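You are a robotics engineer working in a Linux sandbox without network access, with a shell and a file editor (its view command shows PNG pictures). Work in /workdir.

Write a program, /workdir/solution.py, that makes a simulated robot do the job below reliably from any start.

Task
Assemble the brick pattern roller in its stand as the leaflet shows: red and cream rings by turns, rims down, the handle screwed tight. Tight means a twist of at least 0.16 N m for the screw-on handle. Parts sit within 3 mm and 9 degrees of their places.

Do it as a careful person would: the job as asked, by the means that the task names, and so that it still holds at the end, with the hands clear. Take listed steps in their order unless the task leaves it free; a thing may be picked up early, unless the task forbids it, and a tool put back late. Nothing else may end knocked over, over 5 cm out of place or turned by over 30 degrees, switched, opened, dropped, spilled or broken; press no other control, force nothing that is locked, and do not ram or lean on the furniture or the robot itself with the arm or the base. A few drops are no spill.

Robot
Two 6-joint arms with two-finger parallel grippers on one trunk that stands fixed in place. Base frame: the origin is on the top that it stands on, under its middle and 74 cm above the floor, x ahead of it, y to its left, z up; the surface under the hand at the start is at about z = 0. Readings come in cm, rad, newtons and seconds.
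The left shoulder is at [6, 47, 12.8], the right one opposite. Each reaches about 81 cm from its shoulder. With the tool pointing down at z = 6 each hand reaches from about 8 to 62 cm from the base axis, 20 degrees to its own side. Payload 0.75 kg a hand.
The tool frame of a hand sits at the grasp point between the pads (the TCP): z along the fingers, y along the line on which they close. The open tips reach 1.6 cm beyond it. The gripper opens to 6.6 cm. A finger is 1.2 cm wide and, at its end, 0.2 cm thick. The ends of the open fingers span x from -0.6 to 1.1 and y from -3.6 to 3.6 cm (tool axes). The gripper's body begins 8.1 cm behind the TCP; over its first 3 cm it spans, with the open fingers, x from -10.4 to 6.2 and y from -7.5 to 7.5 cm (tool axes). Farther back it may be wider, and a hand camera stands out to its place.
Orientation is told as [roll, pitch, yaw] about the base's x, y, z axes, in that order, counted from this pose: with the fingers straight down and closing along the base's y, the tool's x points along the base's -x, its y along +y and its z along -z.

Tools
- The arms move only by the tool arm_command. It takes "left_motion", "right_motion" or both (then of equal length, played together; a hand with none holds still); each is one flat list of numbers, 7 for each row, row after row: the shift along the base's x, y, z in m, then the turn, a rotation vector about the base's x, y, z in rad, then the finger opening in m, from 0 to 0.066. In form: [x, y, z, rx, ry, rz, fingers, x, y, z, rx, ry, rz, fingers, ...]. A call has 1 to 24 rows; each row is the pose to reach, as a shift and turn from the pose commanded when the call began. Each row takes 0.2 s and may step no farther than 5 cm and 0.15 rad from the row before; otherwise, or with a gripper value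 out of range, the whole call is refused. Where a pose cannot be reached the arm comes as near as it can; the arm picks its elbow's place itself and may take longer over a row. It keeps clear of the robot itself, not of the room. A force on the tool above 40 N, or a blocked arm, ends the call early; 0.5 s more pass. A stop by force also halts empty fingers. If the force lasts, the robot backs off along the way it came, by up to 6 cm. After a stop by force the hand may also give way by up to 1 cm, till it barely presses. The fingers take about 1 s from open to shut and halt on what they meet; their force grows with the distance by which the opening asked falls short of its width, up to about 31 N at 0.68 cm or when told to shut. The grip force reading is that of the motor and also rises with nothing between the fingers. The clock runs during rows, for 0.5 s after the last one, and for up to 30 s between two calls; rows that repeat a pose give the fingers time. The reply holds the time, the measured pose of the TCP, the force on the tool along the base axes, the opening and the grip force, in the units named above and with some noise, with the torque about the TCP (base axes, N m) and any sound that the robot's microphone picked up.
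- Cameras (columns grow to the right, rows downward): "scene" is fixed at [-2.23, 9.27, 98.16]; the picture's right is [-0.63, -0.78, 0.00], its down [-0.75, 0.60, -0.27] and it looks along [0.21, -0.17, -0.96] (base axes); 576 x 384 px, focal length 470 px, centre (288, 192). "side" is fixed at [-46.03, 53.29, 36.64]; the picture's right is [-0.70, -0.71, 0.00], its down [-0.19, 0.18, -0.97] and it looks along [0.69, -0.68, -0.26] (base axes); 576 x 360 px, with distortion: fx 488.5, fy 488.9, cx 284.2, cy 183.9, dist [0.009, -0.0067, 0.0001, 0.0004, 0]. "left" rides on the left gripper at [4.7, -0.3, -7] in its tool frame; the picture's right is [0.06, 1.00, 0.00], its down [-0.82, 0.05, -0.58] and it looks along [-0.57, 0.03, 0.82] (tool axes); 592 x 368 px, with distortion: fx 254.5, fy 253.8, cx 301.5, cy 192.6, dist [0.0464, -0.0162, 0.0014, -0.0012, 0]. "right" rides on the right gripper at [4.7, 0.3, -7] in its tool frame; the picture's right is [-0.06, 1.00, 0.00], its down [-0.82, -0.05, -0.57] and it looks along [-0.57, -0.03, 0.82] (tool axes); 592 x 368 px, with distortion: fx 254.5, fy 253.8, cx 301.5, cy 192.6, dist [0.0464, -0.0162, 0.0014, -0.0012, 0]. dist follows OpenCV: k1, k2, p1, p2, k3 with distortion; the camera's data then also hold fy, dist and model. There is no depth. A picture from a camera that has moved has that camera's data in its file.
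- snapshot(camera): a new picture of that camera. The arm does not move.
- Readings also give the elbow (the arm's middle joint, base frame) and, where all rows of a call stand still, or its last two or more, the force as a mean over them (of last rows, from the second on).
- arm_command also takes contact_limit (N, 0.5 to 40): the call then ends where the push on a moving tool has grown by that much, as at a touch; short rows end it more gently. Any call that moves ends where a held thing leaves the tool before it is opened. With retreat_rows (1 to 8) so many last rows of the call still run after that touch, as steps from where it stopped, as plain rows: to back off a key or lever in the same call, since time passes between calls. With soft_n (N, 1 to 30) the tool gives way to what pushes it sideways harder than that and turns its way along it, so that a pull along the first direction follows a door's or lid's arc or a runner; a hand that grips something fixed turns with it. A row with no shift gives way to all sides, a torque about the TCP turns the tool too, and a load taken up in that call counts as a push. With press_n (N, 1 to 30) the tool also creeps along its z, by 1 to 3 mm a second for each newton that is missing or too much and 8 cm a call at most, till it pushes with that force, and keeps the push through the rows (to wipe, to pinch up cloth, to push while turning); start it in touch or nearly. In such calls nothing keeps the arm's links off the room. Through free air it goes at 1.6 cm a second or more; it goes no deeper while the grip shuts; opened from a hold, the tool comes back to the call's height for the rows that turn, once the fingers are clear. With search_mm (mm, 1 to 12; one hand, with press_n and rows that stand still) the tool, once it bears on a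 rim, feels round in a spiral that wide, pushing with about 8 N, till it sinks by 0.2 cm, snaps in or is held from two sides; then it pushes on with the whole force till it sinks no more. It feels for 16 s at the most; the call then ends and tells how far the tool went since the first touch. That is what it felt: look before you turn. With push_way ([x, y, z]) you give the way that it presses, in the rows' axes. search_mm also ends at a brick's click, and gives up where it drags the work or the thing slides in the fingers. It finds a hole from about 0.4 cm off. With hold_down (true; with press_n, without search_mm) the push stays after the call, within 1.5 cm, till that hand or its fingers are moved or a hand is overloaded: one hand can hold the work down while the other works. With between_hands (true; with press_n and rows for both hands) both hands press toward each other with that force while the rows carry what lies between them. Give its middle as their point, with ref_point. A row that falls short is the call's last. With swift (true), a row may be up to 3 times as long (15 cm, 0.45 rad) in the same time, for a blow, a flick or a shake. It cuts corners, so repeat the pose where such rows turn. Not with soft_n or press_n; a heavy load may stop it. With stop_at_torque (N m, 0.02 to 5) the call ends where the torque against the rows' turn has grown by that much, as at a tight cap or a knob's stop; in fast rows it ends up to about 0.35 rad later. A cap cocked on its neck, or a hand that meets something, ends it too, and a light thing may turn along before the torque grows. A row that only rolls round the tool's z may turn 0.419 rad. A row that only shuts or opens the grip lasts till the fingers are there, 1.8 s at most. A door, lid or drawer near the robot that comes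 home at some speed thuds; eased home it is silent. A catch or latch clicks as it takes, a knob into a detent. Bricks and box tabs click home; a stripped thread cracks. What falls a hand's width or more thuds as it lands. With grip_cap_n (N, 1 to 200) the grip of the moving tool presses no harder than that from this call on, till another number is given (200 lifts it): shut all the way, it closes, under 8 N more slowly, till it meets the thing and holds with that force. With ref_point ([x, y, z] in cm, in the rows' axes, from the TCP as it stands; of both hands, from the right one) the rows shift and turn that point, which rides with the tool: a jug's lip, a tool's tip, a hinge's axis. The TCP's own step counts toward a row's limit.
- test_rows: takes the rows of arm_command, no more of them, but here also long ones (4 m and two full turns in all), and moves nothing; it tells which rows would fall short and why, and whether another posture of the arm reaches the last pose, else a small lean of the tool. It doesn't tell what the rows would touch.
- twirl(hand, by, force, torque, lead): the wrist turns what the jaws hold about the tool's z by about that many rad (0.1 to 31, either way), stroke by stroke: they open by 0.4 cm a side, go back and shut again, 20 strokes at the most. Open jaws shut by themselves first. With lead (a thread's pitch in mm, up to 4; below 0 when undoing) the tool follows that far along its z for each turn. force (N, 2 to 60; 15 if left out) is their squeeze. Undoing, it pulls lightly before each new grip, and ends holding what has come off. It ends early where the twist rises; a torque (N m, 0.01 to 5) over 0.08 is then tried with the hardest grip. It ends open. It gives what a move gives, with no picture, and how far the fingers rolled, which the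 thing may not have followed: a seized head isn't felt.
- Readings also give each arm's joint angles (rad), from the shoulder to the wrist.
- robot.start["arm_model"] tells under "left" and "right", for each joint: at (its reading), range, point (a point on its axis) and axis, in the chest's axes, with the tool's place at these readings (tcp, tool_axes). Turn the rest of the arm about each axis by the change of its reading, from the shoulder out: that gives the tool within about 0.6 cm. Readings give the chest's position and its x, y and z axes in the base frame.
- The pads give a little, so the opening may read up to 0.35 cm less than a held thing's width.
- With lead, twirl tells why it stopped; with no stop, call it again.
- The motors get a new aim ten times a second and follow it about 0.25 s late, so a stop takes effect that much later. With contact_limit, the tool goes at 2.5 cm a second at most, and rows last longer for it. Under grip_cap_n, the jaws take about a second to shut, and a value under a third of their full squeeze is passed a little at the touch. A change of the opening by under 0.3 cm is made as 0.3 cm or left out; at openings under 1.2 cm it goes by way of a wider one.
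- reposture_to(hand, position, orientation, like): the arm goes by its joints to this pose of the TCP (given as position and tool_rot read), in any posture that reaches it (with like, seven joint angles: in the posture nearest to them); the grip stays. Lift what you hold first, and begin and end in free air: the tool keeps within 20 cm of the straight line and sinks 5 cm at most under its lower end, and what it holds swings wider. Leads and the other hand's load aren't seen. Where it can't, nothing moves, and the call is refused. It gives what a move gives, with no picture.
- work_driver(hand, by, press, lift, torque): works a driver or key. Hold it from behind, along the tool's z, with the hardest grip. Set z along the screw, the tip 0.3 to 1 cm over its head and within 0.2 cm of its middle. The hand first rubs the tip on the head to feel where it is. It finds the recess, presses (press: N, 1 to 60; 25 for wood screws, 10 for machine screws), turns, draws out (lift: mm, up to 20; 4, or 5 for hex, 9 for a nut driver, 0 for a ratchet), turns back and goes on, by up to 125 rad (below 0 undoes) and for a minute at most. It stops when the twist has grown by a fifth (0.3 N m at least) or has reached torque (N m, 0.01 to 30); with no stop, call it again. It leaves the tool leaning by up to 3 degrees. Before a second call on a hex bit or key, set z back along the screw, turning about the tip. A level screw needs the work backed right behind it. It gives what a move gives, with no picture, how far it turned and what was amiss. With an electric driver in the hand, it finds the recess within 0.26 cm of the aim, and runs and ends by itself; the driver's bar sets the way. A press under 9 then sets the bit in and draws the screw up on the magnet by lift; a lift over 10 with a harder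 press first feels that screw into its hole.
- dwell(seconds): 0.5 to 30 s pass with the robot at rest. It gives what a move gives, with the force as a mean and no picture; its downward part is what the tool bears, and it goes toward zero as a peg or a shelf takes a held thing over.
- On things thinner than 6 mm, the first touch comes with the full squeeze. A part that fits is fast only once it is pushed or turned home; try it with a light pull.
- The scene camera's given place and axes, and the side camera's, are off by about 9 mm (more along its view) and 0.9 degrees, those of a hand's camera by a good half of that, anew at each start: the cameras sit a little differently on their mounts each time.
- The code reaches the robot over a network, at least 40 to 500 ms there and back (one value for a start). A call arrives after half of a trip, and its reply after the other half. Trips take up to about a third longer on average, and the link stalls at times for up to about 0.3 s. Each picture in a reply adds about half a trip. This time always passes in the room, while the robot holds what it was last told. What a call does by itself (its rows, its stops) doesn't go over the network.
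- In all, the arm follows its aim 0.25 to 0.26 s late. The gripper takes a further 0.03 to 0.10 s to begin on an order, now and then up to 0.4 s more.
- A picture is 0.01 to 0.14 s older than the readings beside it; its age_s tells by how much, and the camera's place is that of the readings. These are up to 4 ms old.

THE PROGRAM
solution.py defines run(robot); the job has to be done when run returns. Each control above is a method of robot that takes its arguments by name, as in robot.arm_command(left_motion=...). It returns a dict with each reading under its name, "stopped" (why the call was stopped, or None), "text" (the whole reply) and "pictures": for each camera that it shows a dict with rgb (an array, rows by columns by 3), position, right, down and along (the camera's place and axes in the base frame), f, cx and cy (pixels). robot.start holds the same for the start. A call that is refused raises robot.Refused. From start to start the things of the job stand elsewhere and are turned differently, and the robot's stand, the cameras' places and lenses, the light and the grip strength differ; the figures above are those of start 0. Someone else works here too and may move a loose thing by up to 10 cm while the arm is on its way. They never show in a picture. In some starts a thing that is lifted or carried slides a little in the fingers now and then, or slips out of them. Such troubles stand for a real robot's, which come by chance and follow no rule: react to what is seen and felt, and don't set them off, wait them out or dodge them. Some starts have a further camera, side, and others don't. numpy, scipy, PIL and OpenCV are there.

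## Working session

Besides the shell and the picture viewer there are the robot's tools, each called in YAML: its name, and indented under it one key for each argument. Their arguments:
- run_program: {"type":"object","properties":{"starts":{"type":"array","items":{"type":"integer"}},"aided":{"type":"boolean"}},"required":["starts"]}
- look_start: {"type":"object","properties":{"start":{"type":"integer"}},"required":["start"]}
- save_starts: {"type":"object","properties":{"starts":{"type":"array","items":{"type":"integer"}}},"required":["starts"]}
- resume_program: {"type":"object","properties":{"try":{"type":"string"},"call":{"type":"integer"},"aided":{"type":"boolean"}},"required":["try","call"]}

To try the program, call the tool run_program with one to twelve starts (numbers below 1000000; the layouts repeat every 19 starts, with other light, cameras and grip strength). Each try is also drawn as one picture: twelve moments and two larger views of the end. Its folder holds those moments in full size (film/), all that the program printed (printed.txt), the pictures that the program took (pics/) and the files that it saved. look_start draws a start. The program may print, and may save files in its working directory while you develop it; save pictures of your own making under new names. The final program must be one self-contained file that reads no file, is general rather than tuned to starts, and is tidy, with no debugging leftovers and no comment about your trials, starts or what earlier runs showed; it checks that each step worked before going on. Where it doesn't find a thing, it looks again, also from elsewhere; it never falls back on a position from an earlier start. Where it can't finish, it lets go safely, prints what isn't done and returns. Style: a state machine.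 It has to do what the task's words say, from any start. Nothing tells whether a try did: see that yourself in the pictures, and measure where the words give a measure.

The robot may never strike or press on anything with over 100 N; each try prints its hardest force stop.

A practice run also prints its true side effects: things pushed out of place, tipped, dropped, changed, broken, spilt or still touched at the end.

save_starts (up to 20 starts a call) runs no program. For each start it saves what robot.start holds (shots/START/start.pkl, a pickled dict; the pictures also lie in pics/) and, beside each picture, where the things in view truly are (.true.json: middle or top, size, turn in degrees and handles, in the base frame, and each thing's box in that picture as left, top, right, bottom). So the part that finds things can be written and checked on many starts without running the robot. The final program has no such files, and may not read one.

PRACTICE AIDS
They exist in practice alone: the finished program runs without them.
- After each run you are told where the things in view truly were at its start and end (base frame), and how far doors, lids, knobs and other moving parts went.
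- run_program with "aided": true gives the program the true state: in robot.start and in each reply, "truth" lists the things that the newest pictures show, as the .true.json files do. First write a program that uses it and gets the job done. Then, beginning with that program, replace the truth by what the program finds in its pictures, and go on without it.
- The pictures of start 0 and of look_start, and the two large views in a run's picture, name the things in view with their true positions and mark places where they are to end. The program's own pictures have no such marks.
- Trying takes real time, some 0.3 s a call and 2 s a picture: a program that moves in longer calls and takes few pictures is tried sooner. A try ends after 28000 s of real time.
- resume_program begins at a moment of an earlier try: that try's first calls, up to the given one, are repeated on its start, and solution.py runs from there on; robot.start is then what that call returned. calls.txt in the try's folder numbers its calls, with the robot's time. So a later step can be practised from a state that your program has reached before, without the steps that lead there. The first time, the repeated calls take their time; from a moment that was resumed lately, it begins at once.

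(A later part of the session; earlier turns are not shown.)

```bash
cd /workdir && cat src/arm.py src/world.py src/planner.py
```

```text
from kinds import *
from kinematics import *

OPEN = 6.6
TIP = np.array([0.5, 0.0, 1.6])                              # middle of the fingertips in the tool's frame
EMPTY = 0.6                                                  # shut fingers that read less than this hold nothing
# How far each joint's aim has to lead it (rad) against friction and weight, going backward and forward.
LEADS = np.array([(-2.5, 2.5), (-24, -3.0), (-17, -0.5), (-2.0, 6.3), (-4.0, 4.5), (-3.0, 5.0)]) * 1e-3


def burden(posture):
    """The factor on each joint's lead: the shoulder bears more the farther it leans out."""
    return np.array([1, max(0.4, 1 + posture[1]), 1, 1, 1, 1])


class Link:
    """The robot and its newest readings."""

    def __init__(self, robot):
        self.robot, self.readings = robot, robot.start

    def call(self, control, **arguments):
        """Make a move. False if it was refused or cut short."""
        try:
            self.readings = getattr(self.robot, control)(**arguments)
        except self.robot.Refused:
            log('REFUSED', control, _tb.format_exc().split('Refused: ')[-1][:300], str(arguments)[:400])  # DEV
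            return False
        return self.readings["stopped"] is None and "out of reach" not in self.readings["text"]

    def picture(self, camera):
        data = self.robot.snapshot(camera=camera)
        self.shot = data  # DEV
        return Picture(data["pictures"][camera], 120.0 if camera == "scene" else 28.0)


class Fingers:
    """The two fingers at one opening, in the tool's frame."""

    spacing = 0.2
    EDGES = [((1.125, 1.526, -3.1), (0.486, 0.22, 0), 16), ((0.486, 0, 0), (-0.486, 0, 0), 8),
             ((-0.486, 0, 0), (-2.136, 0.457, -4.6), 16)]
    BULK = [(0.49, 0, 0), (0.49, 0.22, 0), (-0.49, 0, 0), (-0.49, 0.22, 0), (1.13, 1.55, -3.1), (-2.14, 0.46, -4.6),
            (1.4, 3.2, -5.2), (1.4, 2.3, -5.2), (-3.0, 0.7, -7.0), (-0.7, 4.0, -7.0)]

    def __init__(self, opening):
        self.sides = [lambda p, s=s: (np.array(p) + (0, opening / 2, 0)) * (1, s, 1) + TIP for s in (1, -1)]
        self.pattern = Pattern(*[line_rows(*[side(p) for p in (a, b)[::way]], 0, 0.15, BLACK, count)
                                 for side, way in zip(self.sides, (1, -1)) for a, b, count in self.EDGES])

    def outline(self, eye):
        rows = self.pattern.rows
        return rows[:, :3], rows[:, 3:6], np.ones(len(rows))

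    def hulls(self):
        return [side(self.BULK) for side in self.sides]


def hand_spheres(opening):
    """Spheres (x, y, z, radius) round the gripper and its camera, in the tool's frame."""
    half = opening / 2
    finger = [(0.2, half + 0.12, 1.25, 0.2), (0.8, half + 0.12, 1.25, 0.2), (0.4, half + 0.3, 0.4, 0.8),
              (0.2, half + 0.7, -1.3, 1.5), (0.0, half + 1.2, -3.8, 2.3), (0.0, half + 1.4, -6.5, 2.5)]
    body = [(0, y, -10, 3.0) for y in (-5.3, -2, 2, 5.3)] + [(4.6, 0, -9.2, 3.3), (-5, 0, -11, 3.2), (-8.2, 0, -11, 3.5),
                                                           (0, 0, -14.5, 4.2), (0, 0, -20, 4.2)]
    return np.array(finger + [(x, -y, z, r) for x, y, z, r in finger] + body)


class Arm:
    """One arm with its camera. Postures and poses are true ones: the readings plus the calibrated offsets."""

    def __init__(self, link, side):
        self.link, self.side, start = link, side, link.readings
        self.chain = Chain(start["arm_model"][side], np.array(start["chest position"]))
        read = frame(start[side + "_position"], Rotation.from_euler("xyz", start[side + "_tool_rot"]).as_matrix() @ DOWNWARD)
        self.mount = inv(read) @ Picture(start["pictures"][side]).pose
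        self.offsets, self.opening, self.load, self.grasp, self.hold = np.zeros(6), OPEN, None, None, None
        self.aim, self.astray, self.leads, self.ways = self.reading, False, LEADS.copy(), np.zeros(6, int)
        self.shunned = []

    @property
    def reading(self):
        return np.array(self.link.readings[self.side + "_joint angles"])[JOINTS]

    @property
    def posture(self):
        return self.reading + self.offsets

    @property
    def tool(self):
        return self.chain.tool(self.posture)

    @property
    def width(self):
        return self.link.readings[self.side + "_gripper_width"]

    @property
    def twist(self):
        """The torque on the tool about its own axis (N m)."""
        return float(self.chain.tool(self.reading)[:3, 2] @ self.link.readings[self.side + "_moment"])

    def spheres(self, postures, opening):
        """Middles and radii of spheres round the hand and the forearm, in the base frame."""
        elbow, wrist, tool = self.chain.links(postures)
        hand = hand_spheres(opening)
        forearm = [(wrist + share * (elbow - wrist))[..., None, :] for share in (0.2, 0.4, 0.7)]
        return np.concatenate([carry(tool, hand[:, :3])] + forearm, -2), np.r_[hand[:, 3], 4.0, 4.0, 4.0]

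    def picture(self, hide_fingers=True):
        picture = self.link.picture(self.side)
        picture.pose = self.tool @ self.mount
        for hull in Fingers(self.width).hulls() if hide_fingers else ():
            picture.block(carry(self.tool, hull), 3)
        return picture

    def follow(self, postures, stride=3.0, free=True, **options):
        """Go through the postures, at most stride cm a row, leading each joint by its lag. False if stopped.

        After a free move, what is left of the error goes into the leads for the next moves.
        """
        aims, here, passed = [self.aim], self.posture, self.posture
        for goal in postures:
            moving = np.abs(goal - passed) > 0.002
            self.ways, passed = np.where(moving, goal > passed, self.ways), np.where(moving, goal, passed)
            for posture in np.linspace(here, goal, self.strides(here, goal, stride) + 1)[1:]:
                aim = posture - self.offsets + self.leads[range(6), self.ways] * burden(posture)
                aims += list(np.linspace(aims[-1], aim, self.strides(aims[-1], aim, 4.0) + 1)[1:])
            here = goal
        for first in range(1, len(aims), 24):
            if not self.send(aims[first:first + 24], **options):
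                return False
        log('    miss', self.side, np.round(1000 * (self.posture - here)), 'lead', np.round(1000 * self.leads[range(6), self.ways]))  # DEV
        free = free and len(aims) > 1
        if free and self.astray:
            self.aim, self.astray = self.aim + self.posture - here, False
        elif free:
            self.leads[range(6), self.ways] += 0.7 * (here - self.posture) / burden(here)
            self.leads = np.clip(self.leads, LEADS - 0.018, LEADS + 0.018)
        return True

    def strides(self, start, goal, stride):
        """How many rows it takes between two postures, with at most stride cm or stride / 30 rad a row."""
        line = self.chain.tool(np.linspace(start, goal, 9))
        steps = step_between(line[:-1], line[1:])
        return int(8 * max(norm(steps[:, :3]).max(), 30 * norm(steps[:, 3:]).max()) / stride) + 1

    def rows(self, aims):
        origin, poses = self.chain.tool(self.aim), self.chain.tool(np.array(aims))
        rows = np.column_stack([(poses[:, :3, 3] - origin[:3, 3]) / 100, rotvec(poses[:, :3, :3] @ origin[:3, :3].T),
                                np.full(len(poses), self.opening / 100)])
        return {self.side + "_motion": rows.ravel().tolist()}

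    def send(self, aims, **options):
        done = self.link.call("arm_command", **self.rows(aims), **options)
        return self.arrive(aims[-1], done)

    def arrive(self, aim, done):
        """Keep track of the robot's aim. After a stop it is only roughly known, till a free move shows it."""
        self.aim, self.astray = (aim, self.astray) if done else (self.reading + LEADS.mean(1) * burden(self.reading), True)
        return done

    def find_waist_limit(self):
        """Ask how far the waist may turn toward the trunk before the robot counts it as meeting itself."""
        turns = np.linspace(1.15, 1.61, 24)
        text = self.link.robot.test_rows(**self.rows([np.r_[turn, self.aim[1:]] for turn in turns]))["text"]
        short = re.search(r"fall short: row (\d+)", text)
        self.chain.limits[0, 1] = (turns[max(0, int(short.group(1)) - 2)] if short else turns[-1]) - 0.02
        log('waist limit', self.chain.limits[0, 1], text[:200])  # DEV

    def swing(self, posture):
        """Go by the joints, for paths on which the wrist passes through straight."""
        aim = posture - self.offsets + LEADS.mean(1) * burden(posture)
        pose = self.chain.tool(aim)
        done = self.link.call("reposture_to", hand=self.side, position=pose[:3, 3].tolist(), like=np.insert(aim, 2, 0).tolist(),
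                              orientation=Rotation.from_matrix(pose[:3, :3] @ DOWNWARD).as_euler("xyz").tolist())
        self.astray &= not done
        return self.arrive(aim, done)

    def line(self, goal, start=None):
        """Postures along the straight line to a pose of the tool."""
        postures = [self.posture if start is None else start]
        pose = self.chain.tool(postures[0])
        step = step_between(pose, goal)
        count = int(max(norm(step[:3]) / 1.5, norm(step[3:]) / 0.1)) + 1
        for k in range(count):
            postures.append(self.chain.posture(nudge(pose, step * (k + 1) / count), postures[-1]))
        return postures[1:]

    def slide(self, goal, **options):
        return self.follow(self.line(goal), **options)

    def settle(self, goal, tolerance, start=None):
        """Bring the tool to a pose, within a tolerance (cm) if it can. Each correction takes a run-up in all
        joints, so that none sticks: from a start pose, or else from above. False if stopped."""
        done = self.slide(goal)
        posture = self.chain.posture(goal, self.posture)
        run_up = self.chain.posture(raised(goal, 1.0) if start is None else start, posture) - posture
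        run_up = posture + np.copysign(np.maximum(np.abs(run_up), 0.012), run_up)
        for _ in range(3):
            miss = step_between(goal, self.tool)
            log('  settle', _, miss)  # DEV
            if not done or (norm(miss[:3]) < tolerance and norm(miss[3:]) < tolerance / 8):
                break
            done = self.follow([run_up]) and self.follow([posture, posture])
        else: log('  settle end', step_between(goal, self.tool))  # DEV
        return done

    def back_off(self, distance):
        return self.slide(self.tool @ frame(-distance * UP))

    def square_up(self):
        """A square part on which the fingers have closed down to its width lies flat between them."""
        if self.grasp.square and self.width < self.grasp.width + 0.02:
            self.hold = self.hold @ upright(0, 0, 0, wrap(np.arctan2(self.hold[1, 1], self.hold[1, 0]), QUARTER))

    def grip(self, opening):
        """Open or shut the fingers and wait until they are at rest."""
        self.opening = opening
        for _ in range(4):
            before = self.width
            self.send([self.aim])
            if abs(self.width - opening) < 0.1 or (_ and abs(self.width - before) < 0.04):
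                break
from arm import *

MAST = Shape([(ROUND, [(0, 0), (5.5, 0), (5.5, 60), (0, 60)])], 5)
SHOULDER_BASE = Shape([(ROUND, [(0, 0), (11.5, 0), (11.5, 2), (8, 2), (8, 17), (0, 17)])], 5)
WALL_BEHIND_LEAFLET = 20.0
PARKED = np.array([0.25, -0.75, 2.0, 0.0, 1.5, 0.25])

# A way for an arm: how much room it lacks (cm, 0 or less), whether it will do, and its postures. Where the wrist
# passes through straight, they come in two parts with a swing between them.
Way = namedtuple("Way", "margin passable before after")


class Thing:
    def __init__(self, kind, pose):
        self.kind, self.pose, self.shape = kind, pose, kind.shape


def peaks(poses, scores, count, distance):
    """The best few poses that lie a distance apart from each other."""
    scores, found = scores.copy(), []
    while len(found) < count and len(scores) and scores.max() > 0.1:
        found.append(poses[scores.argmax()])
        scores[apart(poses, found[-1]) < distance] = 0
    return found


def places(region, step, heights, yaws):
    """Upright poses all over a region (x from, x to, y from, y to)."""
    return upright(*combinations(np.arange(*region[:2], step), np.arange(*region[2:], step), heights, yaws))


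class World:
    """What is known of the things on the table, and how much room they leave for the arms."""

    def __init__(self, arms):
        self.arms, self.things = arms, []

    def all(self, *kinds):
        return [thing for thing in self.things if thing.kind in kinds]

    def one(self, kind):
        return next(iter(self.all(kind)), None)

    def screens(self, but):
        """The shapes and poses of the other things near one, which may hide it."""
        return [(t.shape, t.pose) for t in self.things
                if t is not but and t.kind is not BOARD and apart(t.pose, but.pose) < 14 + t.kind.radius]

    def ground(self, points):
        """Height of the flat surface (table, board or the stand's plate) under points."""
        height = np.zeros(points.shape[:-1])
        for thing in self.all(BOARD, STAND):
            top = thing.shape.solids[0][3] + 0.02
            local = carry(inv(thing.pose), points.reshape(-1, 3)) * (1, 1, 0) + (0, 0, top / 2)
            height[(thing.shape.distance(local) < 0).reshape(height.shape)] = top
        return height

    def distance(self, points, ignore=()):
        """How far points are from the table, the wall, the robot's fixed parts and the things."""
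        flat = points.reshape(-1, 3)
        result = flat[:, 2].copy()
        solids = [(t.shape, t.pose) for t in self.things if t not in ignore] + [(MAST, np.eye(4))]
        solids += [(SHOULDER_BASE, frame(arm.chain.shoulder * (1, 1, 0))) for arm in self.arms]
        for shape, pose in solids:
            local = carry(inv(pose), flat)
            near = np.all((local > shape.low - 7) & (local < shape.high + 7), axis=1)
            result[near] = np.minimum(result[near], shape.distance(local[near]))
        for leaflet in self.all(LEAFLET):
            depth = carry(LEAFLET_ON_TABLE @ inv(leaflet.pose), flat)[:, 0]
            result = np.minimum(result, WALL_BEHIND_LEAFLET - depth)
        return result.reshape(points.shape[:-1])

    def gaps(self, arm, postures, opening, ignore=(), other=None, floor=0.0):
        """The room round each of an arm's spheres. other: postures of the other arm, if not its present one."""
        middles, radii = arm.spheres(postures, opening)
        room = np.minimum(self.distance(middles, ignore + (arm.load,)), middles[..., 2] - floor)
        elbow = arm.chain.links(postures)[0]
        for share in (0.3, 0.55):
            upper = arm.chain.shoulder + share * (elbow - arm.chain.shoulder)
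            room[..., :-3] = np.minimum(room, norm(middles - upper[..., None, :]) - 6)[..., :-3]
        mate = self.mate(arm)
        for posture in [mate.posture] if other is None else other:
            for middle, radius in zip(*mate.spheres(posture, OPEN)):
                if radius > 0.5:
                    room = np.minimum(room, norm(middles - middle) - radius - 1.5)
        return room - radii

    def mate(self, arm):
        return self.arms[1 - self.arms.index(arm)]

    def rate(self, arm, poses, opening, **surroundings):
        """For tool poses: both postures that reach each, and what speaks against them (inf: won't do)."""
        postures, reach = arm.chain.solve(poses)
        slack, bend = arm.chain.slack(postures - arm.offsets), np.abs(postures[..., 4])
        able = (slack > 0) & (reach > 0.7) & (bend > 0.2)
        cost = np.where(able, ramp(slack, 0.15, 0) + 2 * (ramp(slack, 0.04, 0) + ramp(reach, 3, 0.7) + ramp(bend, 0.6, 0.2))
                        + 0.3 * np.abs(postures[..., 3]) + 0.1 * np.abs(postures[..., 5]), np.inf)
        for posture in arm.shunned:
            cost += ramp(np.abs(postures - posture).max(-1), 0.45, 0.15)
        if able.any():
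            gaps = self.gaps(arm, postures[able], opening, **surroundings)
            cost[able] += np.where(gaps.min(-1) > 0, (ramp(gaps, 1.5, 0) ** 2).sum(-1), np.inf)
        return postures, cost

    def viewpoint(self, arm, target, wish, round_by=0.0, **surroundings):
        """A posture in which the arm's camera looks at a point, near to a wish for the hand's lean sideways,
        lean forward, roll (rad) and distance (cm). round_by takes the hand round the point, away from the trunk.
        None if there is no such posture."""
        change = np.array(combinations((-0.5, -0.25, 0, 0.25, 0.5), (-0.4, -0.2, 0, 0.2, 0.4, 0.6),
                                       (-1.0, -0.5, 0, 0.5, 1.0), (-3, 0, 4, 8, 14)))
        side, lean, roll, distance = change + np.array(wish)[:, None]
        heading = np.arctan2(*(target - arm.chain.shoulder)[1::-1]) - round_by * np.sign(arm.chain.shoulder[1])
        axes = about_z(heading) @ about(0, side) @ about_y(-lean) @ about_z(roll) @ DOWNWARD
        sight = arm.mount[:3, 3] + distance[:, None] * (arm.mount[:3, :3] @ unit((0, -0.22, 1)))
        postures, cost = self.rate(arm, frame(target - (axes @ sight[..., None])[..., 0], axes), OPEN, **surroundings)
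        cost = cost[0] + ((change.T / (0.25, 0.25, 0.5, 5)) ** 2).sum(1)
        return postures[0, cost.argmin()] if np.isfinite(cost.min()) else None

    def way(self, arm, start, goal, floor):
        """The lowest way between two postures that is clear, or else the least cramped one."""
        best = None
        for height in (0, 8, 12, 16, 20, 25, 30, 36):
            ends = []
            for end in (start, goal):
                tool = arm.chain.tool(end)
                ends.append([end] + (arm.line(raised(tool, height - tool[2, 3]), end) if height > tool[2, 3] + 1 else []))
            over = np.linspace(ends[0][-1], ends[1][-1], 30)
            path = np.vstack([ends[0], over, ends[1][::-1]])
            room, slack = self.room(arm, path, floor), arm.chain.slack(path - arm.offsets)
            margin = (room - np.minimum(2.5, np.minimum(room[0], room[-1]) - 0.2)).min()
            margin = min(margin, 30 * (slack.min() - min(0, slack[0], slack[-1]) + 0.02), 0)
            if best is None or margin > best.margin + 0.05:
                before, after, bend = ends[0][1:], ends[1][::-1], np.abs(over[:, 4])
                if bend.min() < 0.18:
                    first, last = over[bend < 0.35][[0, -1]]
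                    before, after = before + [first], [last] + after
                else:
                    before, after = before + after, []
                best = Way(margin, margin == 0 or room.min() > -0.3, before, after)
            if margin == 0:
                break
        log('travel', arm.side, 'height', height, 'margin %.2f' % best.margin, best.passable, goal)  # DEV
        return best

    def travel(self, arm, goal, floor=0.0):
        """Take the arm, with what it holds, to a posture: directly or, if that is cramped, by way of its parking place."""
        legs = [self.way(arm, arm.posture, goal, floor)]
        if legs[0].margin < -0.5:
            detour = [self.way(arm, arm.posture, PARKED, floor), self.way(arm, PARKED, goal, floor)]
            legs = detour if min(leg.margin for leg in detour) > legs[0].margin + 0.5 else legs
        done = all(leg.passable for leg in legs)
        for leg in legs:
            done = done and arm.follow(leg.before) and (not leg.after or arm.swing(leg.after[0]) and arm.follow(leg.after[1:]))
            arm.leads = LEADS.copy()
        arm.shunned += [goal] * (not done)
        return done

    def room(self, arm, postures, floor):
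        """The room round each sphere of an arm and of its load."""
        room = self.gaps(arm, postures, arm.width, floor=floor)
        if arm.load is None:
            return room
        kind = arm.load.kind
        core = np.outer(np.linspace(0, kind.height, 8), UP)
        return np.hstack([room, self.distance(carry(arm.chain.tool(postures) @ arm.hold, core), (arm.load,)) - kind.radius])
from survey import *

APPROACH = 6.0
LIFT = 4.5

# A way to take a part: the hand, its kind of hold, the part's pose in the tool's frame, and the posture to start from.
Plan = namedtuple("Plan", "cost arm grasp hold posture part")


class Holds:
    """The ways to hold a kind of part: its poses in the tool's frame, and what speaks against each.

    The hand comes from above, turned about the part's axis and leaning about the line on which the fingers
    close (camera side down); it meets the axis at a height on the part, depth cm behind the fingertips. A
    square part is best taken by its flats. For a round one, the height is that of the fingertips' lower corners.
    """

    def __init__(self, width, turns, leans, heights, depth, best_lean, square=True):
        turn, lean, height = combinations(np.arange(turns) * 2 * np.pi / turns, np.radians(leans), heights)
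        self.width, self.opening, self.square = width, min(OPEN, width + 2.4), square
        self.costs = np.abs(lean - np.radians(best_lean)) * 3 + 0.3 * np.abs(height - heights[0])
        if square:
            self.costs += 5 * np.abs(np.sin(2 * turn))
        else:
            height = height + 0.49 * np.abs(np.sin(lean)) + depth * np.cos(lean)
        self.poses = frame(TIP - depth * UP) @ inv(frame(np.outer(height, UP), about_z(turn) @ about_y(-lean) @ DOWNWARD))

    def fits(self, width, hold):
        """Whether the fingers' opening is that of the part in a hold, or turned flat from it."""
        across = np.abs(hold[1, :2]).sum() if self.square else 1
        return self.width - 0.45 < width < self.width * across + 0.25


HOLDS = {kind: Holds(2 * kind.radius, 24, np.arange(-20, 51, 10), [0.15], 0.35, 20, square=False) for kind in WASHERS}
HOLDS[AXLE] = Holds(1.4, 16, np.arange(-90, 91, 5), [8.0, 9.5, 11.0], 0.8, 20)
HOLDS[HANDLE] = Holds(2.2, 4, np.arange(-100, 101, 5), [3.6], 1.3, 10)
SHIFTING_HOLDS = {**HOLDS, AXLE: Holds(2.15, 16, np.r_[-130:-50:10, 60:140:10], [3.2], 0.8, 90)}
TURNING_HOLDS = Holds(2.2, 1, np.arange(-50, 51, 5), [3.8], 1.3, 0)


class Planner:
    """Chooses hands, holds and postures."""

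    def __init__(self, world):
        self.world = world

    def along(self, arm, tools, opening, ignore=()):
        """For tool poses [station, way]: the postures [wrist bend, station, way] and the cost [wrist bend, way]
        of going through each way's stations."""
        postures, costs = self.world.rate(arm, tools, opening, ignore=ignore, other=[PARKED])
        jumps = np.abs(np.diff(postures, axis=1)).max((1, 3), initial=0)
        return postures, np.where(jumps < 1.5, costs.mean(1) + costs.max(1), np.inf)

    def taking(self, arm, thing, grasp):
        """Postures and costs for coming up to a part, taking it and lifting it."""
        tools = thing.pose @ inv(grasp.poses)
        postures, costs = self.along(arm, np.array([tools @ frame(-APPROACH * UP), tools, raised(tools, LIFT)]), grasp.opening)
        return postures, costs + grasp.costs

    def putting(self, arm, thing, grasp, holds, routes):
        """Postures [wrist bend, station, route, hold] and costs for taking a part along routes [station, route]."""
        tools = routes[:, :, None] @ inv(holds)
        postures, costs = self.along(arm, tools.reshape(len(routes), -1, 4, 4), grasp.opening, (thing,))
        return postures.reshape(2, *tools.shape[:3], 6), costs.reshape(2, *tools.shape[1:3])

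    def transfer(self, thing, grasp, routes=None):
        """The best way to take a part, so that it can go along one of the routes if some are given."""
        plans = [Plan(np.inf, None, grasp, None, None, None)]
        for arm in self.world.arms:
            postures, costs = self.taking(arm, thing, grasp)
            able = np.isfinite(costs.min(0))
            if able.any() and routes is not None:
                putting = self.putting(arm, thing, grasp, grasp.poses[able], routes)[1].min(1)
                costs[:, able] += np.minimum(putting, putting[::-1] + 1.5)
            bend, best = np.unravel_index(costs.argmin(), costs.shape)
            plans.append(Plan(costs.min(), arm, grasp, grasp.poses[best], postures[bend, 0, best], thing))
        return min(plans, key=lambda plan: plan.cost)

    def route(self, arm, routes):
        """The costs of the routes for the part that an arm holds, and the postures [route, station] on them."""
        postures, costs = self.putting(arm, arm.load, arm.grasp, arm.hold[None], routes)
        costs[int(arm.posture[4] > 0)] += 1.5
        return costs.min(0)[:, 0], postures[costs.argmin(0)[:, 0], :, np.arange(routes.shape[1]), 0]

    def spots(self, thing):
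        """Routes [station, route] down to the free, level places where a part can be laid down."""
        kind, world = thing.kind, self.world
        poses = places((10, world.one(LEAFLET).pose[0, 3] - 5, -46, 46), 4.0, [0], np.arange(12) * np.pi / 6)
        if kind is AXLE or (kind is HANDLE and tilt_of(thing.pose) > 1):
            poses = np.vstack([poses @ lying(0) @ upright(0, 0, 0, turn) for turn in np.arange(16) * QUARTER / 4])
        core = carry(poses, np.outer(np.linspace(0, kind.height, 4), UP))
        ground = world.ground(core[:, :, None] + (kind.radius + 1) * np.r_[np.eye(3)[:2], -np.eye(3)[:2]]).reshape(len(poses), -1)
        poses[:, 2, 3] += ground[:, 0] + 0.15
        room = np.min([t.shape.distance(carry(inv(t.pose), core.reshape(-1, 3) + UP)).reshape(len(poses), -1).min(1)
                       for t in world.things if t is not thing and t.kind is not BOARD], 0)
        poses = poses[(np.ptp(ground, axis=1) < 0.1) & (room > kind.radius + 3)]
        return np.array([raised(poses, LIFT + 2), poses])

    def strokes(self, handle):
        """The best way to turn the handle: a plan, the handle's yaw at which a stroke ends, and a stroke's length."""
        grasp, ends, options = TURNING_HOLDS, np.arange(24) * np.pi / 12, []
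        for arm, length in itertools.product(self.world.arms, (QUARTER, 2 * QUARTER)):
            stations = [(0, turn) for turn in np.arange(0, length + 0.01, QUARTER / 3)] + [(APPROACH, length)]
            routes = np.array([raised(upright(*handle.pose[:3, 3], ends + turn), height) for height, turn in stations])
            postures, costs = self.putting(arm, handle, grasp, grasp.poses, routes)
            costs += 2 * grasp.costs + np.pi / length
            bend, route, hold = np.unravel_index(costs.argmin(), costs.shape)
            plan = Plan(costs.min(), arm, grasp, grasp.poses[hold], postures[bend, -1, route, hold], handle)
            options.append((plan, ends[route], length))
        return min(options, key=lambda option: option[0].cost)
```

```bash
cd /workdir && cat l.sh s.py; ./l.sh 031_start12 100 215 'zzzz' 200 90
```

```text
#!/bin/bash
# l.sh RUN from to [exclude-regex] [width]
awk -v a=$2 -v b=$3 '$1>=a && $1<=b' /workdir/runs/$1/log.txt | grep -v -E "head pan.*\]$" | grep -v -E "${4:-   miss |settle|travel|  pic }" | sed 's/  */ /g' | cut -c1-${5:-170} | head -${6:-60}
"""summary of runs: python s.py 029 030 ..."""
import sys, glob, re
for n in sys.argv[1:]:
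    for d in sorted(glob.glob('/workdir/runs/%s_*' % n)):
        L = open(d + '/log.txt').read().split('\n')
        print('==', d.split('/')[-1], L[-2][:60])
        out = [l for l in L if re.search('TROUBLE|REFUSED|TEXT|Traceback', l) and not re.search(r'torque grew|head pan.*\]$', l)]
        for l in out[:12]: print('  ', l.replace('hand out of reach, approached as far as the arm can', 'OOR').replace('TROUBLE ', '').replace('TEXT arm_command ', '')[:130] if 'Traceback' not in l else l[-500:])
        if out[12:]: print('   ...', len(out), out[-1][-300:])
        st = [l for l in L if ' stroke ' in l]
        if st: print('  ', st[-1][:62], len(st))
        ck = [l.split() for l in L if re.match(r'\d+ check ', l)]
        lk = [float(re.search(r'(\d\.\d\d) \d\.\d\d \[', l).group(1)) for l in L if re.match(r'\d+ look ', l)]
        ih = [float(l.split()[3]) for l in L if re.match(r'\d+ in hand', l)]
        cm = [float(re.search(r'(\d\.\d\d) \d\.\d\d \[', l).group(1)) for l in L if re.match(r'\d+ check ', l)]
        sg = [tuple(map(float, l.split()[2:4])) for l in L if re.match(r'\d+   sight', l)]
        print('   low: look', sorted(lk)[:3], 'hand', sorted(ih)[:3], 'check', sorted(cm)[:3], 'work', sorted(s[0] for s in sg)[:3], 'borne', sorted(s[1] for s in sg)[:3])
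107 miss right [-5. -1. -1. 4. -1. -7.] lead [ 2. -3. -17. -2. -4. 5.]
107 look axle 1.38 0.72 [-0.428 0.151 -0.055 0.006 0.028 -0.016]
107 pic 1 pick
107 truth axle [ 43.8 -29.1 5.5] err [0.15 0.25 0.23] yaw 177.0 err 0.5 tilt 51.5/50
109 miss right [-2. 2. -2. 1. 5. -3.] lead [-2. -3. -0. -2. -4. 5.]
109 settle 0 [-0.02 -0.085 0.021 0.002 0.004 0. ]
109 look axle 1.33 0.71 [-0.11 0.051 0.004 -0. 0.02 -0.032]
109 pic 2 pick
109 truth axle [ 43.8 -29.1 5.5] err [0.17 0.3 0.21] yaw 177.0 err -1.3 tilt 52.7/50
110 miss right [ 1. -1. -2. 0. -6. 8.] lead [ 2. -4. -17. -3. -7. 7.]
110 settle 0 [-0.163 0.136 -0.111 -0.005 -0.007 0.007]
110 at grasp [-0.163 0.136 -0.111 -0.005 -0.007 0.007]
113 gripped 1.36
114 miss right [ 0. 2. 3. 9. 2. -5.] lead [ 2. -24. -16. 6. 5. -3.]
114 in hand 0.72 [ 0.32 0.277 0.01 0.003 -0.02 -0.012] width 1.36
114 STATE carry call 54 done 0
114 route 1.4200731904861112
114 travel right height 20 margin 0.00 True [ 0.74 -0.061 2.26 1.47 0.893 -2.034]
123 miss right [ -1. -2. 1. -15. 2. 3.] lead [ 2. -3. 1. -0. -3. 0.]
123 travel left height 0 margin 0.00 True [ 1.283 0.1 1.777 -0.005 0.764 0.011]
128 miss left [ -1. 2. -12. 3. 15. -5.] lead [ 2. -3. -17. 6. -4. -3.]
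128 STATE insert call 57 done 0
128 in hand 0.58 [-0.008 0.03 0.043 0.001 -0.016 -0.033] width 1.36
128 work 0.00 [ 0. 0. 0. 0. -0. -0.]
128 sight 0.00 0.58 [ 0.004 -0.005 -0.001 -0. -0. -0.005] [0.481 0.431 0.431 0.021 0.022 0.034]
128 pic 3 sight
128 work 0.75 [ 0.07 -0.173 0.025 -0.017 -0.006 -0.005]
128 sight 0.75 0.75 [ 0.139 0.045 0.081 0.001 -0.005 0.066] [0.382 0.071 0.236 0.007 0.012 0.013]
128 pic 4 sight
128 travel left height 0 margin 0.00 True [ 0.923 0.463 1.241 0.492 1.302 -1.353]
132 miss left [-1. -1. -3. -5. 1. -3.] lead [ -2. -3. -17. 6. 5. -3.]
132 work 0.69 [ 0.035 0.197 0.124 -0.005 -0. -0.011]
132 sight 0.69 0.73 [-0.198 0.072 -0.208 0.016 0.018 -0.007] [0.289 0.262 0.226 0.009 0.009 0.015]
132 pic 5 sight
132 fused [-0.139 0.003 -0.117 0.007 0.006 0.034] 0.07 offset [-0.43 0.25 5.771 0.009 0.002 0.02 ]
132 truth axle [ 22.8 -10. 14.8] err [0.28 0.08 0.08] yaw -79.0 err -1.0 tilt 0.4/0
132 truth stand [23. -9.5 2.5] err [ 0.19 0.06 -0.05] yaw -80.0 err 0.8 tilt 0.1/0
134 miss right [ -3. -2. 2. -12. 1. 5.] lead [ 2. -3. -0. 6. -4. -3.]
134 settle 0 [ 0.186 0.05 -0.093 -0.003 0.007 -0.001]
135 miss right [ 0. -3. 2. -12. -3. 11.] lead [ 5. -24. -17. -2. 5. 5.]
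136 miss right [ 0. 1. -0. 2. -6. -6.] lead [-2. -2. -2. 15. -5. -7.]
136 settle 1 [ 0.073 -0.132 0.023 0.006 0.002 -0.004]
137 miss right [ 2. -1. 0. -7. 3. 4.] lead [ 5. -21. -19. 7. 7. -3.]
138 miss right [ 2. 0. 5. 9. 1. -6.] lead [-3. -3. -2. 13. -0. -3.]
138 settle 2 [ 0.036 0.119 0.053 -0.001 -0.004 0.003]
139 miss right [ 4. 6. -2. 13. -4. -7.] lead [ 3. -20. -19. 12. 5. -6.]
140 miss right [ -1. 0. -5. -10. -1. 10.] lead [-4. -3. -5. 7. -1. 1.]
140 settle end [-0.026 -0.103 -0.021 -0. 0.004 0. ]
140 in hand 0.55 [ 0.215 -0.004 -0.054 -0.004 -0.007 -0.001] width 1.36
140 work 0.00 [ 0. 0. 0. -0. 0. -0.]
140 sight 0.00 0.55 [-0.034 -0.005 0.023 -0.002 -0.008 -0.004] [0.474 0.421 0.431 0.021 0.022 0.035]
140 pic 6 sight
140 work 0.68 [ 0.477 0.586 0.51 -0.015 0.01 -0.004]
140 sight 0.68 0.68 [-0.815 0.703 -0.384 0.011 0.01 -0.011] [0.258 0.249 0.253 0.009 0.009 0.016]
140 pic 7 sight
140 travel left height 0 margin 0.00 True [ 1.283 0.095 1.78 -0.005 0.767 0.011]
145 miss left [-3. 4. 1. 3. 1. 0.] lead [ 2. -24. -0. -2. -4. 5.]
145 work 0.69 [-0.016 -0.383 -0.196 -0.017 0.001 -0.004]
145 sight 0.69 0.71 [0.025 0.229 0.277 0.003 0.014 0.013] [0.378 0.071 0.264 0.007 0.011 0.014]
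145 pic 8 sight
145 fused [-0.288 0.197 0.087 0.006 0.01 0.002] 0.07 offset [-0.137 0.149 4.419 0.005 0.008 -0.002]
145 truth axle [22.9 -9.6 13.4] err [0.33 0.31 0.02] yaw -80.0 err 0.7 tilt 0.4/0
145 truth stand [23. -9.5 2.5] err [ 0.33 0.38 -0.14] yaw -80.0 err 0.8 tilt 0.1/0
146 miss right [ 0. 3. -1. 3. 4. -1.] lead [-3. -3. -1. 14. 8. -6.]
146 settle 0 [-0.039 0.012 0.05 -0.003 -0.003 0.002]
147 miss right [-2. -4. 1. 2. 0. 6.] lead [-3. -5. -0. 12. 0. -5.]
147 lower 2.9 [-0.015 -0.025 3.059 0.004 -0.003 -0.006] [2.2, -0.2, 6.1]
148 miss right [ 2. -13. -5. 11. 2. 14.] lead [-3. -5. -0. 12. 0. -5.]
148 lower 2.4 [ 0.343 -0.089 3.084 0.003 -0.017 -0.01 ] [-0.2, -0.9, 11.4]
150 miss right [ 0. -3. 7. 0. -1. -4.] lead [ -3. -25. -18. 3. 5. -1.]
150 TROUBLE the axle did not go on -> carry
150 STATE carry call 76 done 0
150 route 2.677956388208816
150 travel right height 20 margin 0.00 True [ 0.753 -0.063 2.256 -1.668 -0.867 1.113]
153 miss right [-4. -4. -3. 13. 16. -9.] lead [ -3. -25. -18. 3. 0. -1.]
153 REFUSED reposture_to it found no way there; nothing moved {'hand': 'right', 'position': [37.72250044646001, -12.094048878800669, 24.037264593786272], 'like': [0.7417572817649407, -0.13919428237332
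153 TROUBLE the way to the stand is blocked -> find_stand
153 STATE find_stand call 78 done 0
153 travel right height 0 margin 0.00 True [ 0.25 -0.75 2. 0. 1.5 0.25]
158 miss right [ 44. 14. -25. -41. 7. 40.] lead [ -2. -24. -17. -2. 5. 5.]
158 travel left height 0 margin 0.00 True [ 0.25 -0.75 2. 0. 1.5 0.25]
162 miss left [-1. -1. 2. 7. 0. 7.] lead [ -2. -24. -0. 6. 5. 5.]
162 stand [(1.18, ([23.08 , -9.659])), (0.64, ([35.866, -4.332])), (0.58, ([ 36.426, -11.261])), (0.54, ([ 27.967, -12.576])), (0.43, ([22.152, -6.176]))]
162 STATE carry call 81 done 0
162 route 3.079150492459741
162 travel right height 0 margin 0.00 True [ 0.743 -0.079 2.267 1.459 0.881 -2.023]
170 miss right [ -6. 2. 0. -3. 2. -10.] lead [ 2. -3. -0. 6. -4. -3.]
170 travel left height 0 margin 0.00 True [1.148 0.521 0.985 0.243 1.522 0.116]
175 miss left [ 5. 1. -2. 0. 6. 0.] lead [ 2. -3. -17. 6. 5. -3.]
175 STATE insert call 84 done 0
```

```bash
cd /workdir && cat mm.py; ls runs/031_start12 | head -40; python mm.py 031_start12:4 031_start12:5 031_start12:7 031_start12:8; ./l.sh 031_start12 175 420 '   miss |settle|travel|  pic |   work|in hand|   stand ' 170 90
```

```text
"""python mm.py run:n run:n ... -> v/m.png (centre crops)"""
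import sys,glob,cv2,numpy as np
ims=[]
for a in sys.argv[1:]:
    r,n=a.split(':'); f=glob.glob('/workdir/runs/%s/o%03d*'%(r,int(n)))[0]
    im=cv2.imread(f)[20:620,300:900].copy(); cv2.putText(im,a,(5,20),0,0.7,(255,255,0),2); ims.append(im)
while len(ims)>3 and len(ims)%3: ims.append(0*ims[0])
rows=[np.hstack(ims[i:i+3]) for i in range(0,len(ims),3)]
cv2.imwrite('/workdir/v/m.png',cv2.resize(np.vstack(rows),None,fx=.75,fy=.75,interpolation=cv2.INTER_AREA))
calls.txt
ck000.pkl
ck045.pkl
ck054.pkl
ck057.pkl
ck076.pkl
ck078.pkl
ck081.pkl
ck084.pkl
ck109.pkl
ck111.pkl
ck114.pkl
ck117.pkl
ck135.pkl
ck137.pkl
ck140.pkl
ck143.pkl
ck158.pkl
ck160.pkl
ck163.pkl
ck166.pkl
ck192.pkl
ck194.pkl
ck197.pkl
ck200.pkl
ck221.pkl
film
film.png
log.txt
o001_pick.jpg
o002_pick.jpg
o003_sight.jpg
o004_sight.jpg
o005_sight.jpg
o006_sight.jpg
o007_sight.jpg
o008_sight.jpg
o009_sight.jpg
o010_sight.jpg
o011_sight.jpg
175 STATE insert call 84 done 0
175 sight 0.00 0.58 [-0.149 0.023 0.008 0.002 0.011 -0.005] [0.481 0.431 0.429 0.021 0.022 0.035]
175 sight 0.72 0.79 [-0.225 0.156 0.321 0.018 0.031 0.024] [0.241 0.044 0.342 0.007 0.01 0.015]
181 sight 0.68 0.70 [-0.672 0.472 -0.224 0.017 0.033 0.03 ] [0.242 0.213 0.275 0.009 0.009 0.016]
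181 fused [-0.336 0.167 0.161 0.017 0.032 0.027] 0.08 offset [-0.887 0.208 6.08 0.02 0.051 0.001]
181 truth axle [ 22.9 -10.2 15. ] err [0.27 0.17 0.09] yaw -79.0 err -1.1 tilt 1.1/2
181 truth stand [23. -9.5 2.5] err [ 0.19 0.2 -0.17] yaw -80.0 err 1.3 tilt 0.0/0
189 sight 0.00 0.59 [ 0.007 0. -0.001 -0. -0.001 0.001] [0.472 0.421 0.429 0.021 0.022 0.034]
189 sight 0.78 0.70 [-0.164 0.207 -0.107 0.001 0.013 -0.017] [0.233 0.219 0.302 0.009 0.009 0.015]
194 sight 0.75 0.75 [ 0.099 0.354 0.192 -0.006 0.002 0.003] [0.329 0.097 0.268 0.007 0.01 0.011]
194 fused [-0.213 0.248 -0.103 -0.003 0.007 -0.004] 0.06 offset [-0.115 0.178 4.258 -0.017 -0.024 -0.001]
194 truth axle [22.9 -9.5 13.3] err [0.32 0.1 0.07] yaw -80.0 err 1.4 tilt 2.1/2
194 truth stand [23. -9.5 2.5] err [ 0.39 0.45 -0.05] yaw -80.0 err 1.3 tilt 0.0/0
203 lower 2.9 [ 0.031 0.002 3.205 0.007 -0.004 -0.003] [-0.9, -0.5, 7.4]
204 lower 2.4 [ 0.561 0.01 3.162 0.004 -0.023 -0.005] [-0.8, -0.3, 13.2]
206 TROUBLE the axle did not go on -> carry
206 STATE carry call 109 done 0
206 route 4.346511167236701
209 REFUSED reposture_to it found no way there; nothing moved {'hand': 'right', 'position': [38.10430580759758, -12.042153869431827, 23.56661582833694], 'like': [0.739674
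209 TROUBLE the way to the stand is blocked -> find_stand
209 STATE find_stand call 111 done 0
218 stand [(1.19, ([23.082, -9.656])), (0.59, ([35.426, -4.643])), (0.57, ([ 36.425, -11.22 ])), (0.49, ([22.303, -6.289])), (0.5, ([ 28.064, -12.308]))]
218 STATE carry call 114 done 0
218 route 4.81030585924778
231 STATE insert call 117 done 0
231 sight 0.00 0.54 [ 0.029 -0.012 0.003 -0.001 -0.002 -0.011] [0.483 0.43 0.43 0.021 0.022 0.035]
231 sight 0.68 0.82 [-0.323 0.228 0.405 0.008 0.03 0.02 ] [0.365 0.05 0.302 0.008 0.012 0.021]
235 sight 0.70 0.72 [-0.551 0.371 -0.003 -0.006 0.046 0.002] [0.341 0.149 0.206 0.008 0.012 0.014]
235 fused [-0.453 0.28 0.157 -0. 0.038 0.008] 0.12 offset [-0.535 0.21 5.843 -0.002 0.052 -0.034]
235 truth axle [22.9 -9.8 14.8] err [0.27 0.18 0.09] yaw -80.0 err -1.2 tilt 0.8/2
235 truth stand [23. -9.5 2.5] err [ 0.29 0.33 -0.16] yaw -80.0 err 1.2 tilt 0.0/0
241 sight 0.00 0.61 [-0.049 -0. 0.004 0. 0.004 -0.006] [0.472 0.421 0.428 0.021 0.022 0.034]
241 sight 0.65 0.72 [-0.638 0.105 -0.547 0.015 0.017 -0.019] [0.317 0.168 0.21 0.008 0.01 0.014]
244 sight 0.70 0.80 [ 0.473 -0.082 -0.133 -0.004 0.035 0.02 ] [0.419 0.051 0.236 0.007 0.012 0.022]
244 fused [-0.259 -0.083 -0.428 0.006 0.023 -0.012] 0.10 offset [-0.572 0.006 3.962 0.018 -0.001 -0.013]
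244 truth axle [23.1 -9.7 13.3] err [0.29 0.05 0.11] yaw -78.0 err -0.8 tilt 1.4/1
244 truth stand [23. -9.5 2.5] err [0.16 0.56 0.27] yaw -80.0 err 1.2 tilt 0.0/0
247 lower 2.9 [-0.026 -0.224 2.998 -0.008 0.003 0.002] [1.5, 0.3, 2.6]
248 lower 2.4 [ 0.305 -0.252 2.948 -0.003 -0.016 -0.003] [1.2, 0.3, 7.6]
249 lower 1.8 [ 0.771 -0.391 2.901 -0.006 -0.033 -0.009] [0.5, -0.8, 15.7]
250 TROUBLE the axle did not go on -> carry
250 STATE carry call 135 done 0
250 route 5.930982597386993
254 REFUSED reposture_to it found no way there; nothing moved {'hand': 'right', 'position': [39.8448799855356, -13.574346358562142, 21.96218517130103], 'like': [0.7168546
254 TROUBLE the way to the stand is blocked -> find_stand
254 STATE find_stand call 137 done 0
263 stand [(1.18, ([23.092, -9.656])), (0.61, ([35.405, -4.475])), (0.58, ([ 36.428, -11.255])), (0.52, ([ 5.366, -30.103])), (0.41, ([21.651, -5.851]))]
263 STATE carry call 140 done 0
263 route 6.421859631008021
276 STATE insert call 143 done 0
276 sight 0.00 0.64 [-0.126 0.003 0.005 0. 0.009 -0.008] [0.48 0.431 0.424 0.021 0.022 0.035]
276 sight 0.75 0.80 [-0.172 0.18 0.187 -0.006 0.02 0.035] [0.386 0.071 0.242 0.007 0.012 0.023]
282 sight 0.62 0.76 [-0.265 0.263 0.141 0.02 0.014 0.056] [0.172 0.346 0.229 0.011 0.008 0.013]
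282 fused [-0.212 0.161 0.165 0.002 0.013 0.051] 0.06 offset [-0.902 0.18 6.112 0.002 0.054 0.054]
282 truth axle [ 22.8 -10.1 15. ] err [0.36 0.06 0.06] yaw -77.0 err -1.7 tilt 2.3/3
282 truth stand [23. -9.5 2.5] err [ 0.21 0.08 -0.17] yaw -80.0 err 1.2 tilt 0.0/0
286 sight 0.00 0.58 [-0.031 0.002 0.001 0. 0.002 -0.004] [0.474 0.421 0.422 0.021 0.022 0.036]
286 sight 0.62 0.75 [ 0.021 0.093 0.118 0.013 -0.027 0.026] [0.171 0.336 0.266 0.011 0.008 0.013]
292 sight 0.69 0.72 [ 0.106 0.204 -0.033 -0.005 0.002 0.03 ] [0.376 0.075 0.236 0.007 0.011 0.014]
292 fused [-0.002 0.205 -0.064 0.002 -0.018 0.027] 0.06 offset [-0.101 0.178 4.308 0.001 -0.012 -0. ]
292 truth axle [22.9 -9.7 13.2] err [0.36 0.28 0.15] yaw -80.0 err -0.5 tilt 0.4/1
292 truth stand [23. -9.5 2.5] err [ 0.41 0.11 -0.11] yaw -80.0 err 1.2 tilt 0.0/0
294 lower 2.9 [ 0.26 -0.087 3.214 0.002 -0.006 -0.003] [1.7, -1.1, 5.9]
295 lower 2.4 [ 0.523 -0.018 3.235 0.005 -0.026 0.002] [-0.9, -1.9, 11.0]
296 TROUBLE the axle did not go on -> carry
296 STATE carry call 158 done 0
296 route 6.952371507344191
301 REFUSED reposture_to it found no way there; nothing moved {'hand': 'right', 'position': [39.51540886316863, -13.887377215799576, 28.806238595769013], 'like': [0.71324
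301 TROUBLE the way to the stand is blocked -> find_stand
301 STATE find_stand call 160 done 0
310 stand [(1.17, ([23.092, -9.655])), (0.61, ([35.422, -4.468])), (0.59, ([ 36.427, -11.284])), (0.55, ([ 27.604, -12.581])), (0.44, ([22.15 , -6.195]))]
310 STATE carry call 163 done 0
310 route 7.75162752668689
323 STATE insert call 166 done 0
323 sight 0.00 0.62 [ 0.017 -0.003 -0.001 -0. -0.001 -0.001] [0.479 0.429 0.425 0.021 0.022 0.034]
323 sight 0.70 0.81 [-0.151 0.251 0.179 -0.002 0.02 0.005] [0.419 0.047 0.218 0.007 0.012 0.023]
327 sight 0.66 0.74 [-0.164 0.341 0.363 0.003 0.013 0.026] [0.238 0.305 0.257 0.01 0.009 0.014]
327 fused [-0.098 0.273 0.297 -0.002 0.016 0.019] 0.07 offset [-0.367 0.35 5.87 -0.005 0.031 -0.005]
327 truth axle [22.7 -9.9 14.8] err [ 0.37 0.09 -0.02] yaw -80.0 err -0.2 tilt 0.8/1
327 truth stand [23. -9.5 2.5] err [ 0.35 -0.02 -0.3 ] yaw -80.0 err 1.2 tilt 0.0/0
335 sight 0.00 0.60 [-0.105 0.001 0.044 0.001 0.022 -0.01 ] [0.473 0.421 0.425 0.021 0.022 0.035]
335 sight 0.68 0.74 [-0.41 0.106 -0.305 0.022 0.003 0.031] [0.228 0.312 0.26 0.01 0.009 0.014]
339 sight 0.68 0.75 [ 0.202 0.259 -0.153 -0.01 0.025 -0.016] [0.41 0.059 0.227 0.007 0.012 0.016]
339 fused [-0.538 0.314 -0.548 0.001 0.007 0.008] 0.07 offset [-0.572 0.403 3.839 0.002 -0.014 -0.006]
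339 truth axle [23. -9.9 13.2] err [0.37 0.2 0.05] yaw -80.0 err 0.3 tilt 1.2/1
339 truth stand [23. -9.5 2.5] err [0.56 0.56 0.26] yaw -80.0 err 1.2 tilt 0.0/0
348 lower 2.9 [-0.005 0.018 2.981 -0.001 0.001 -0. ] [1.8, 1.4, 3.4]
349 lower 2.4 [ 0.206 -0.05 2.905 -0.001 -0.014 -0.006] [1.3, -1.4, 8.3]
350 lower 1.8 [ 0.665 -0.115 2.873 -0.004 -0.036 -0.003] [-1.1, -1.1, 15.6]
351 TROUBLE the axle did not go on -> carry
```

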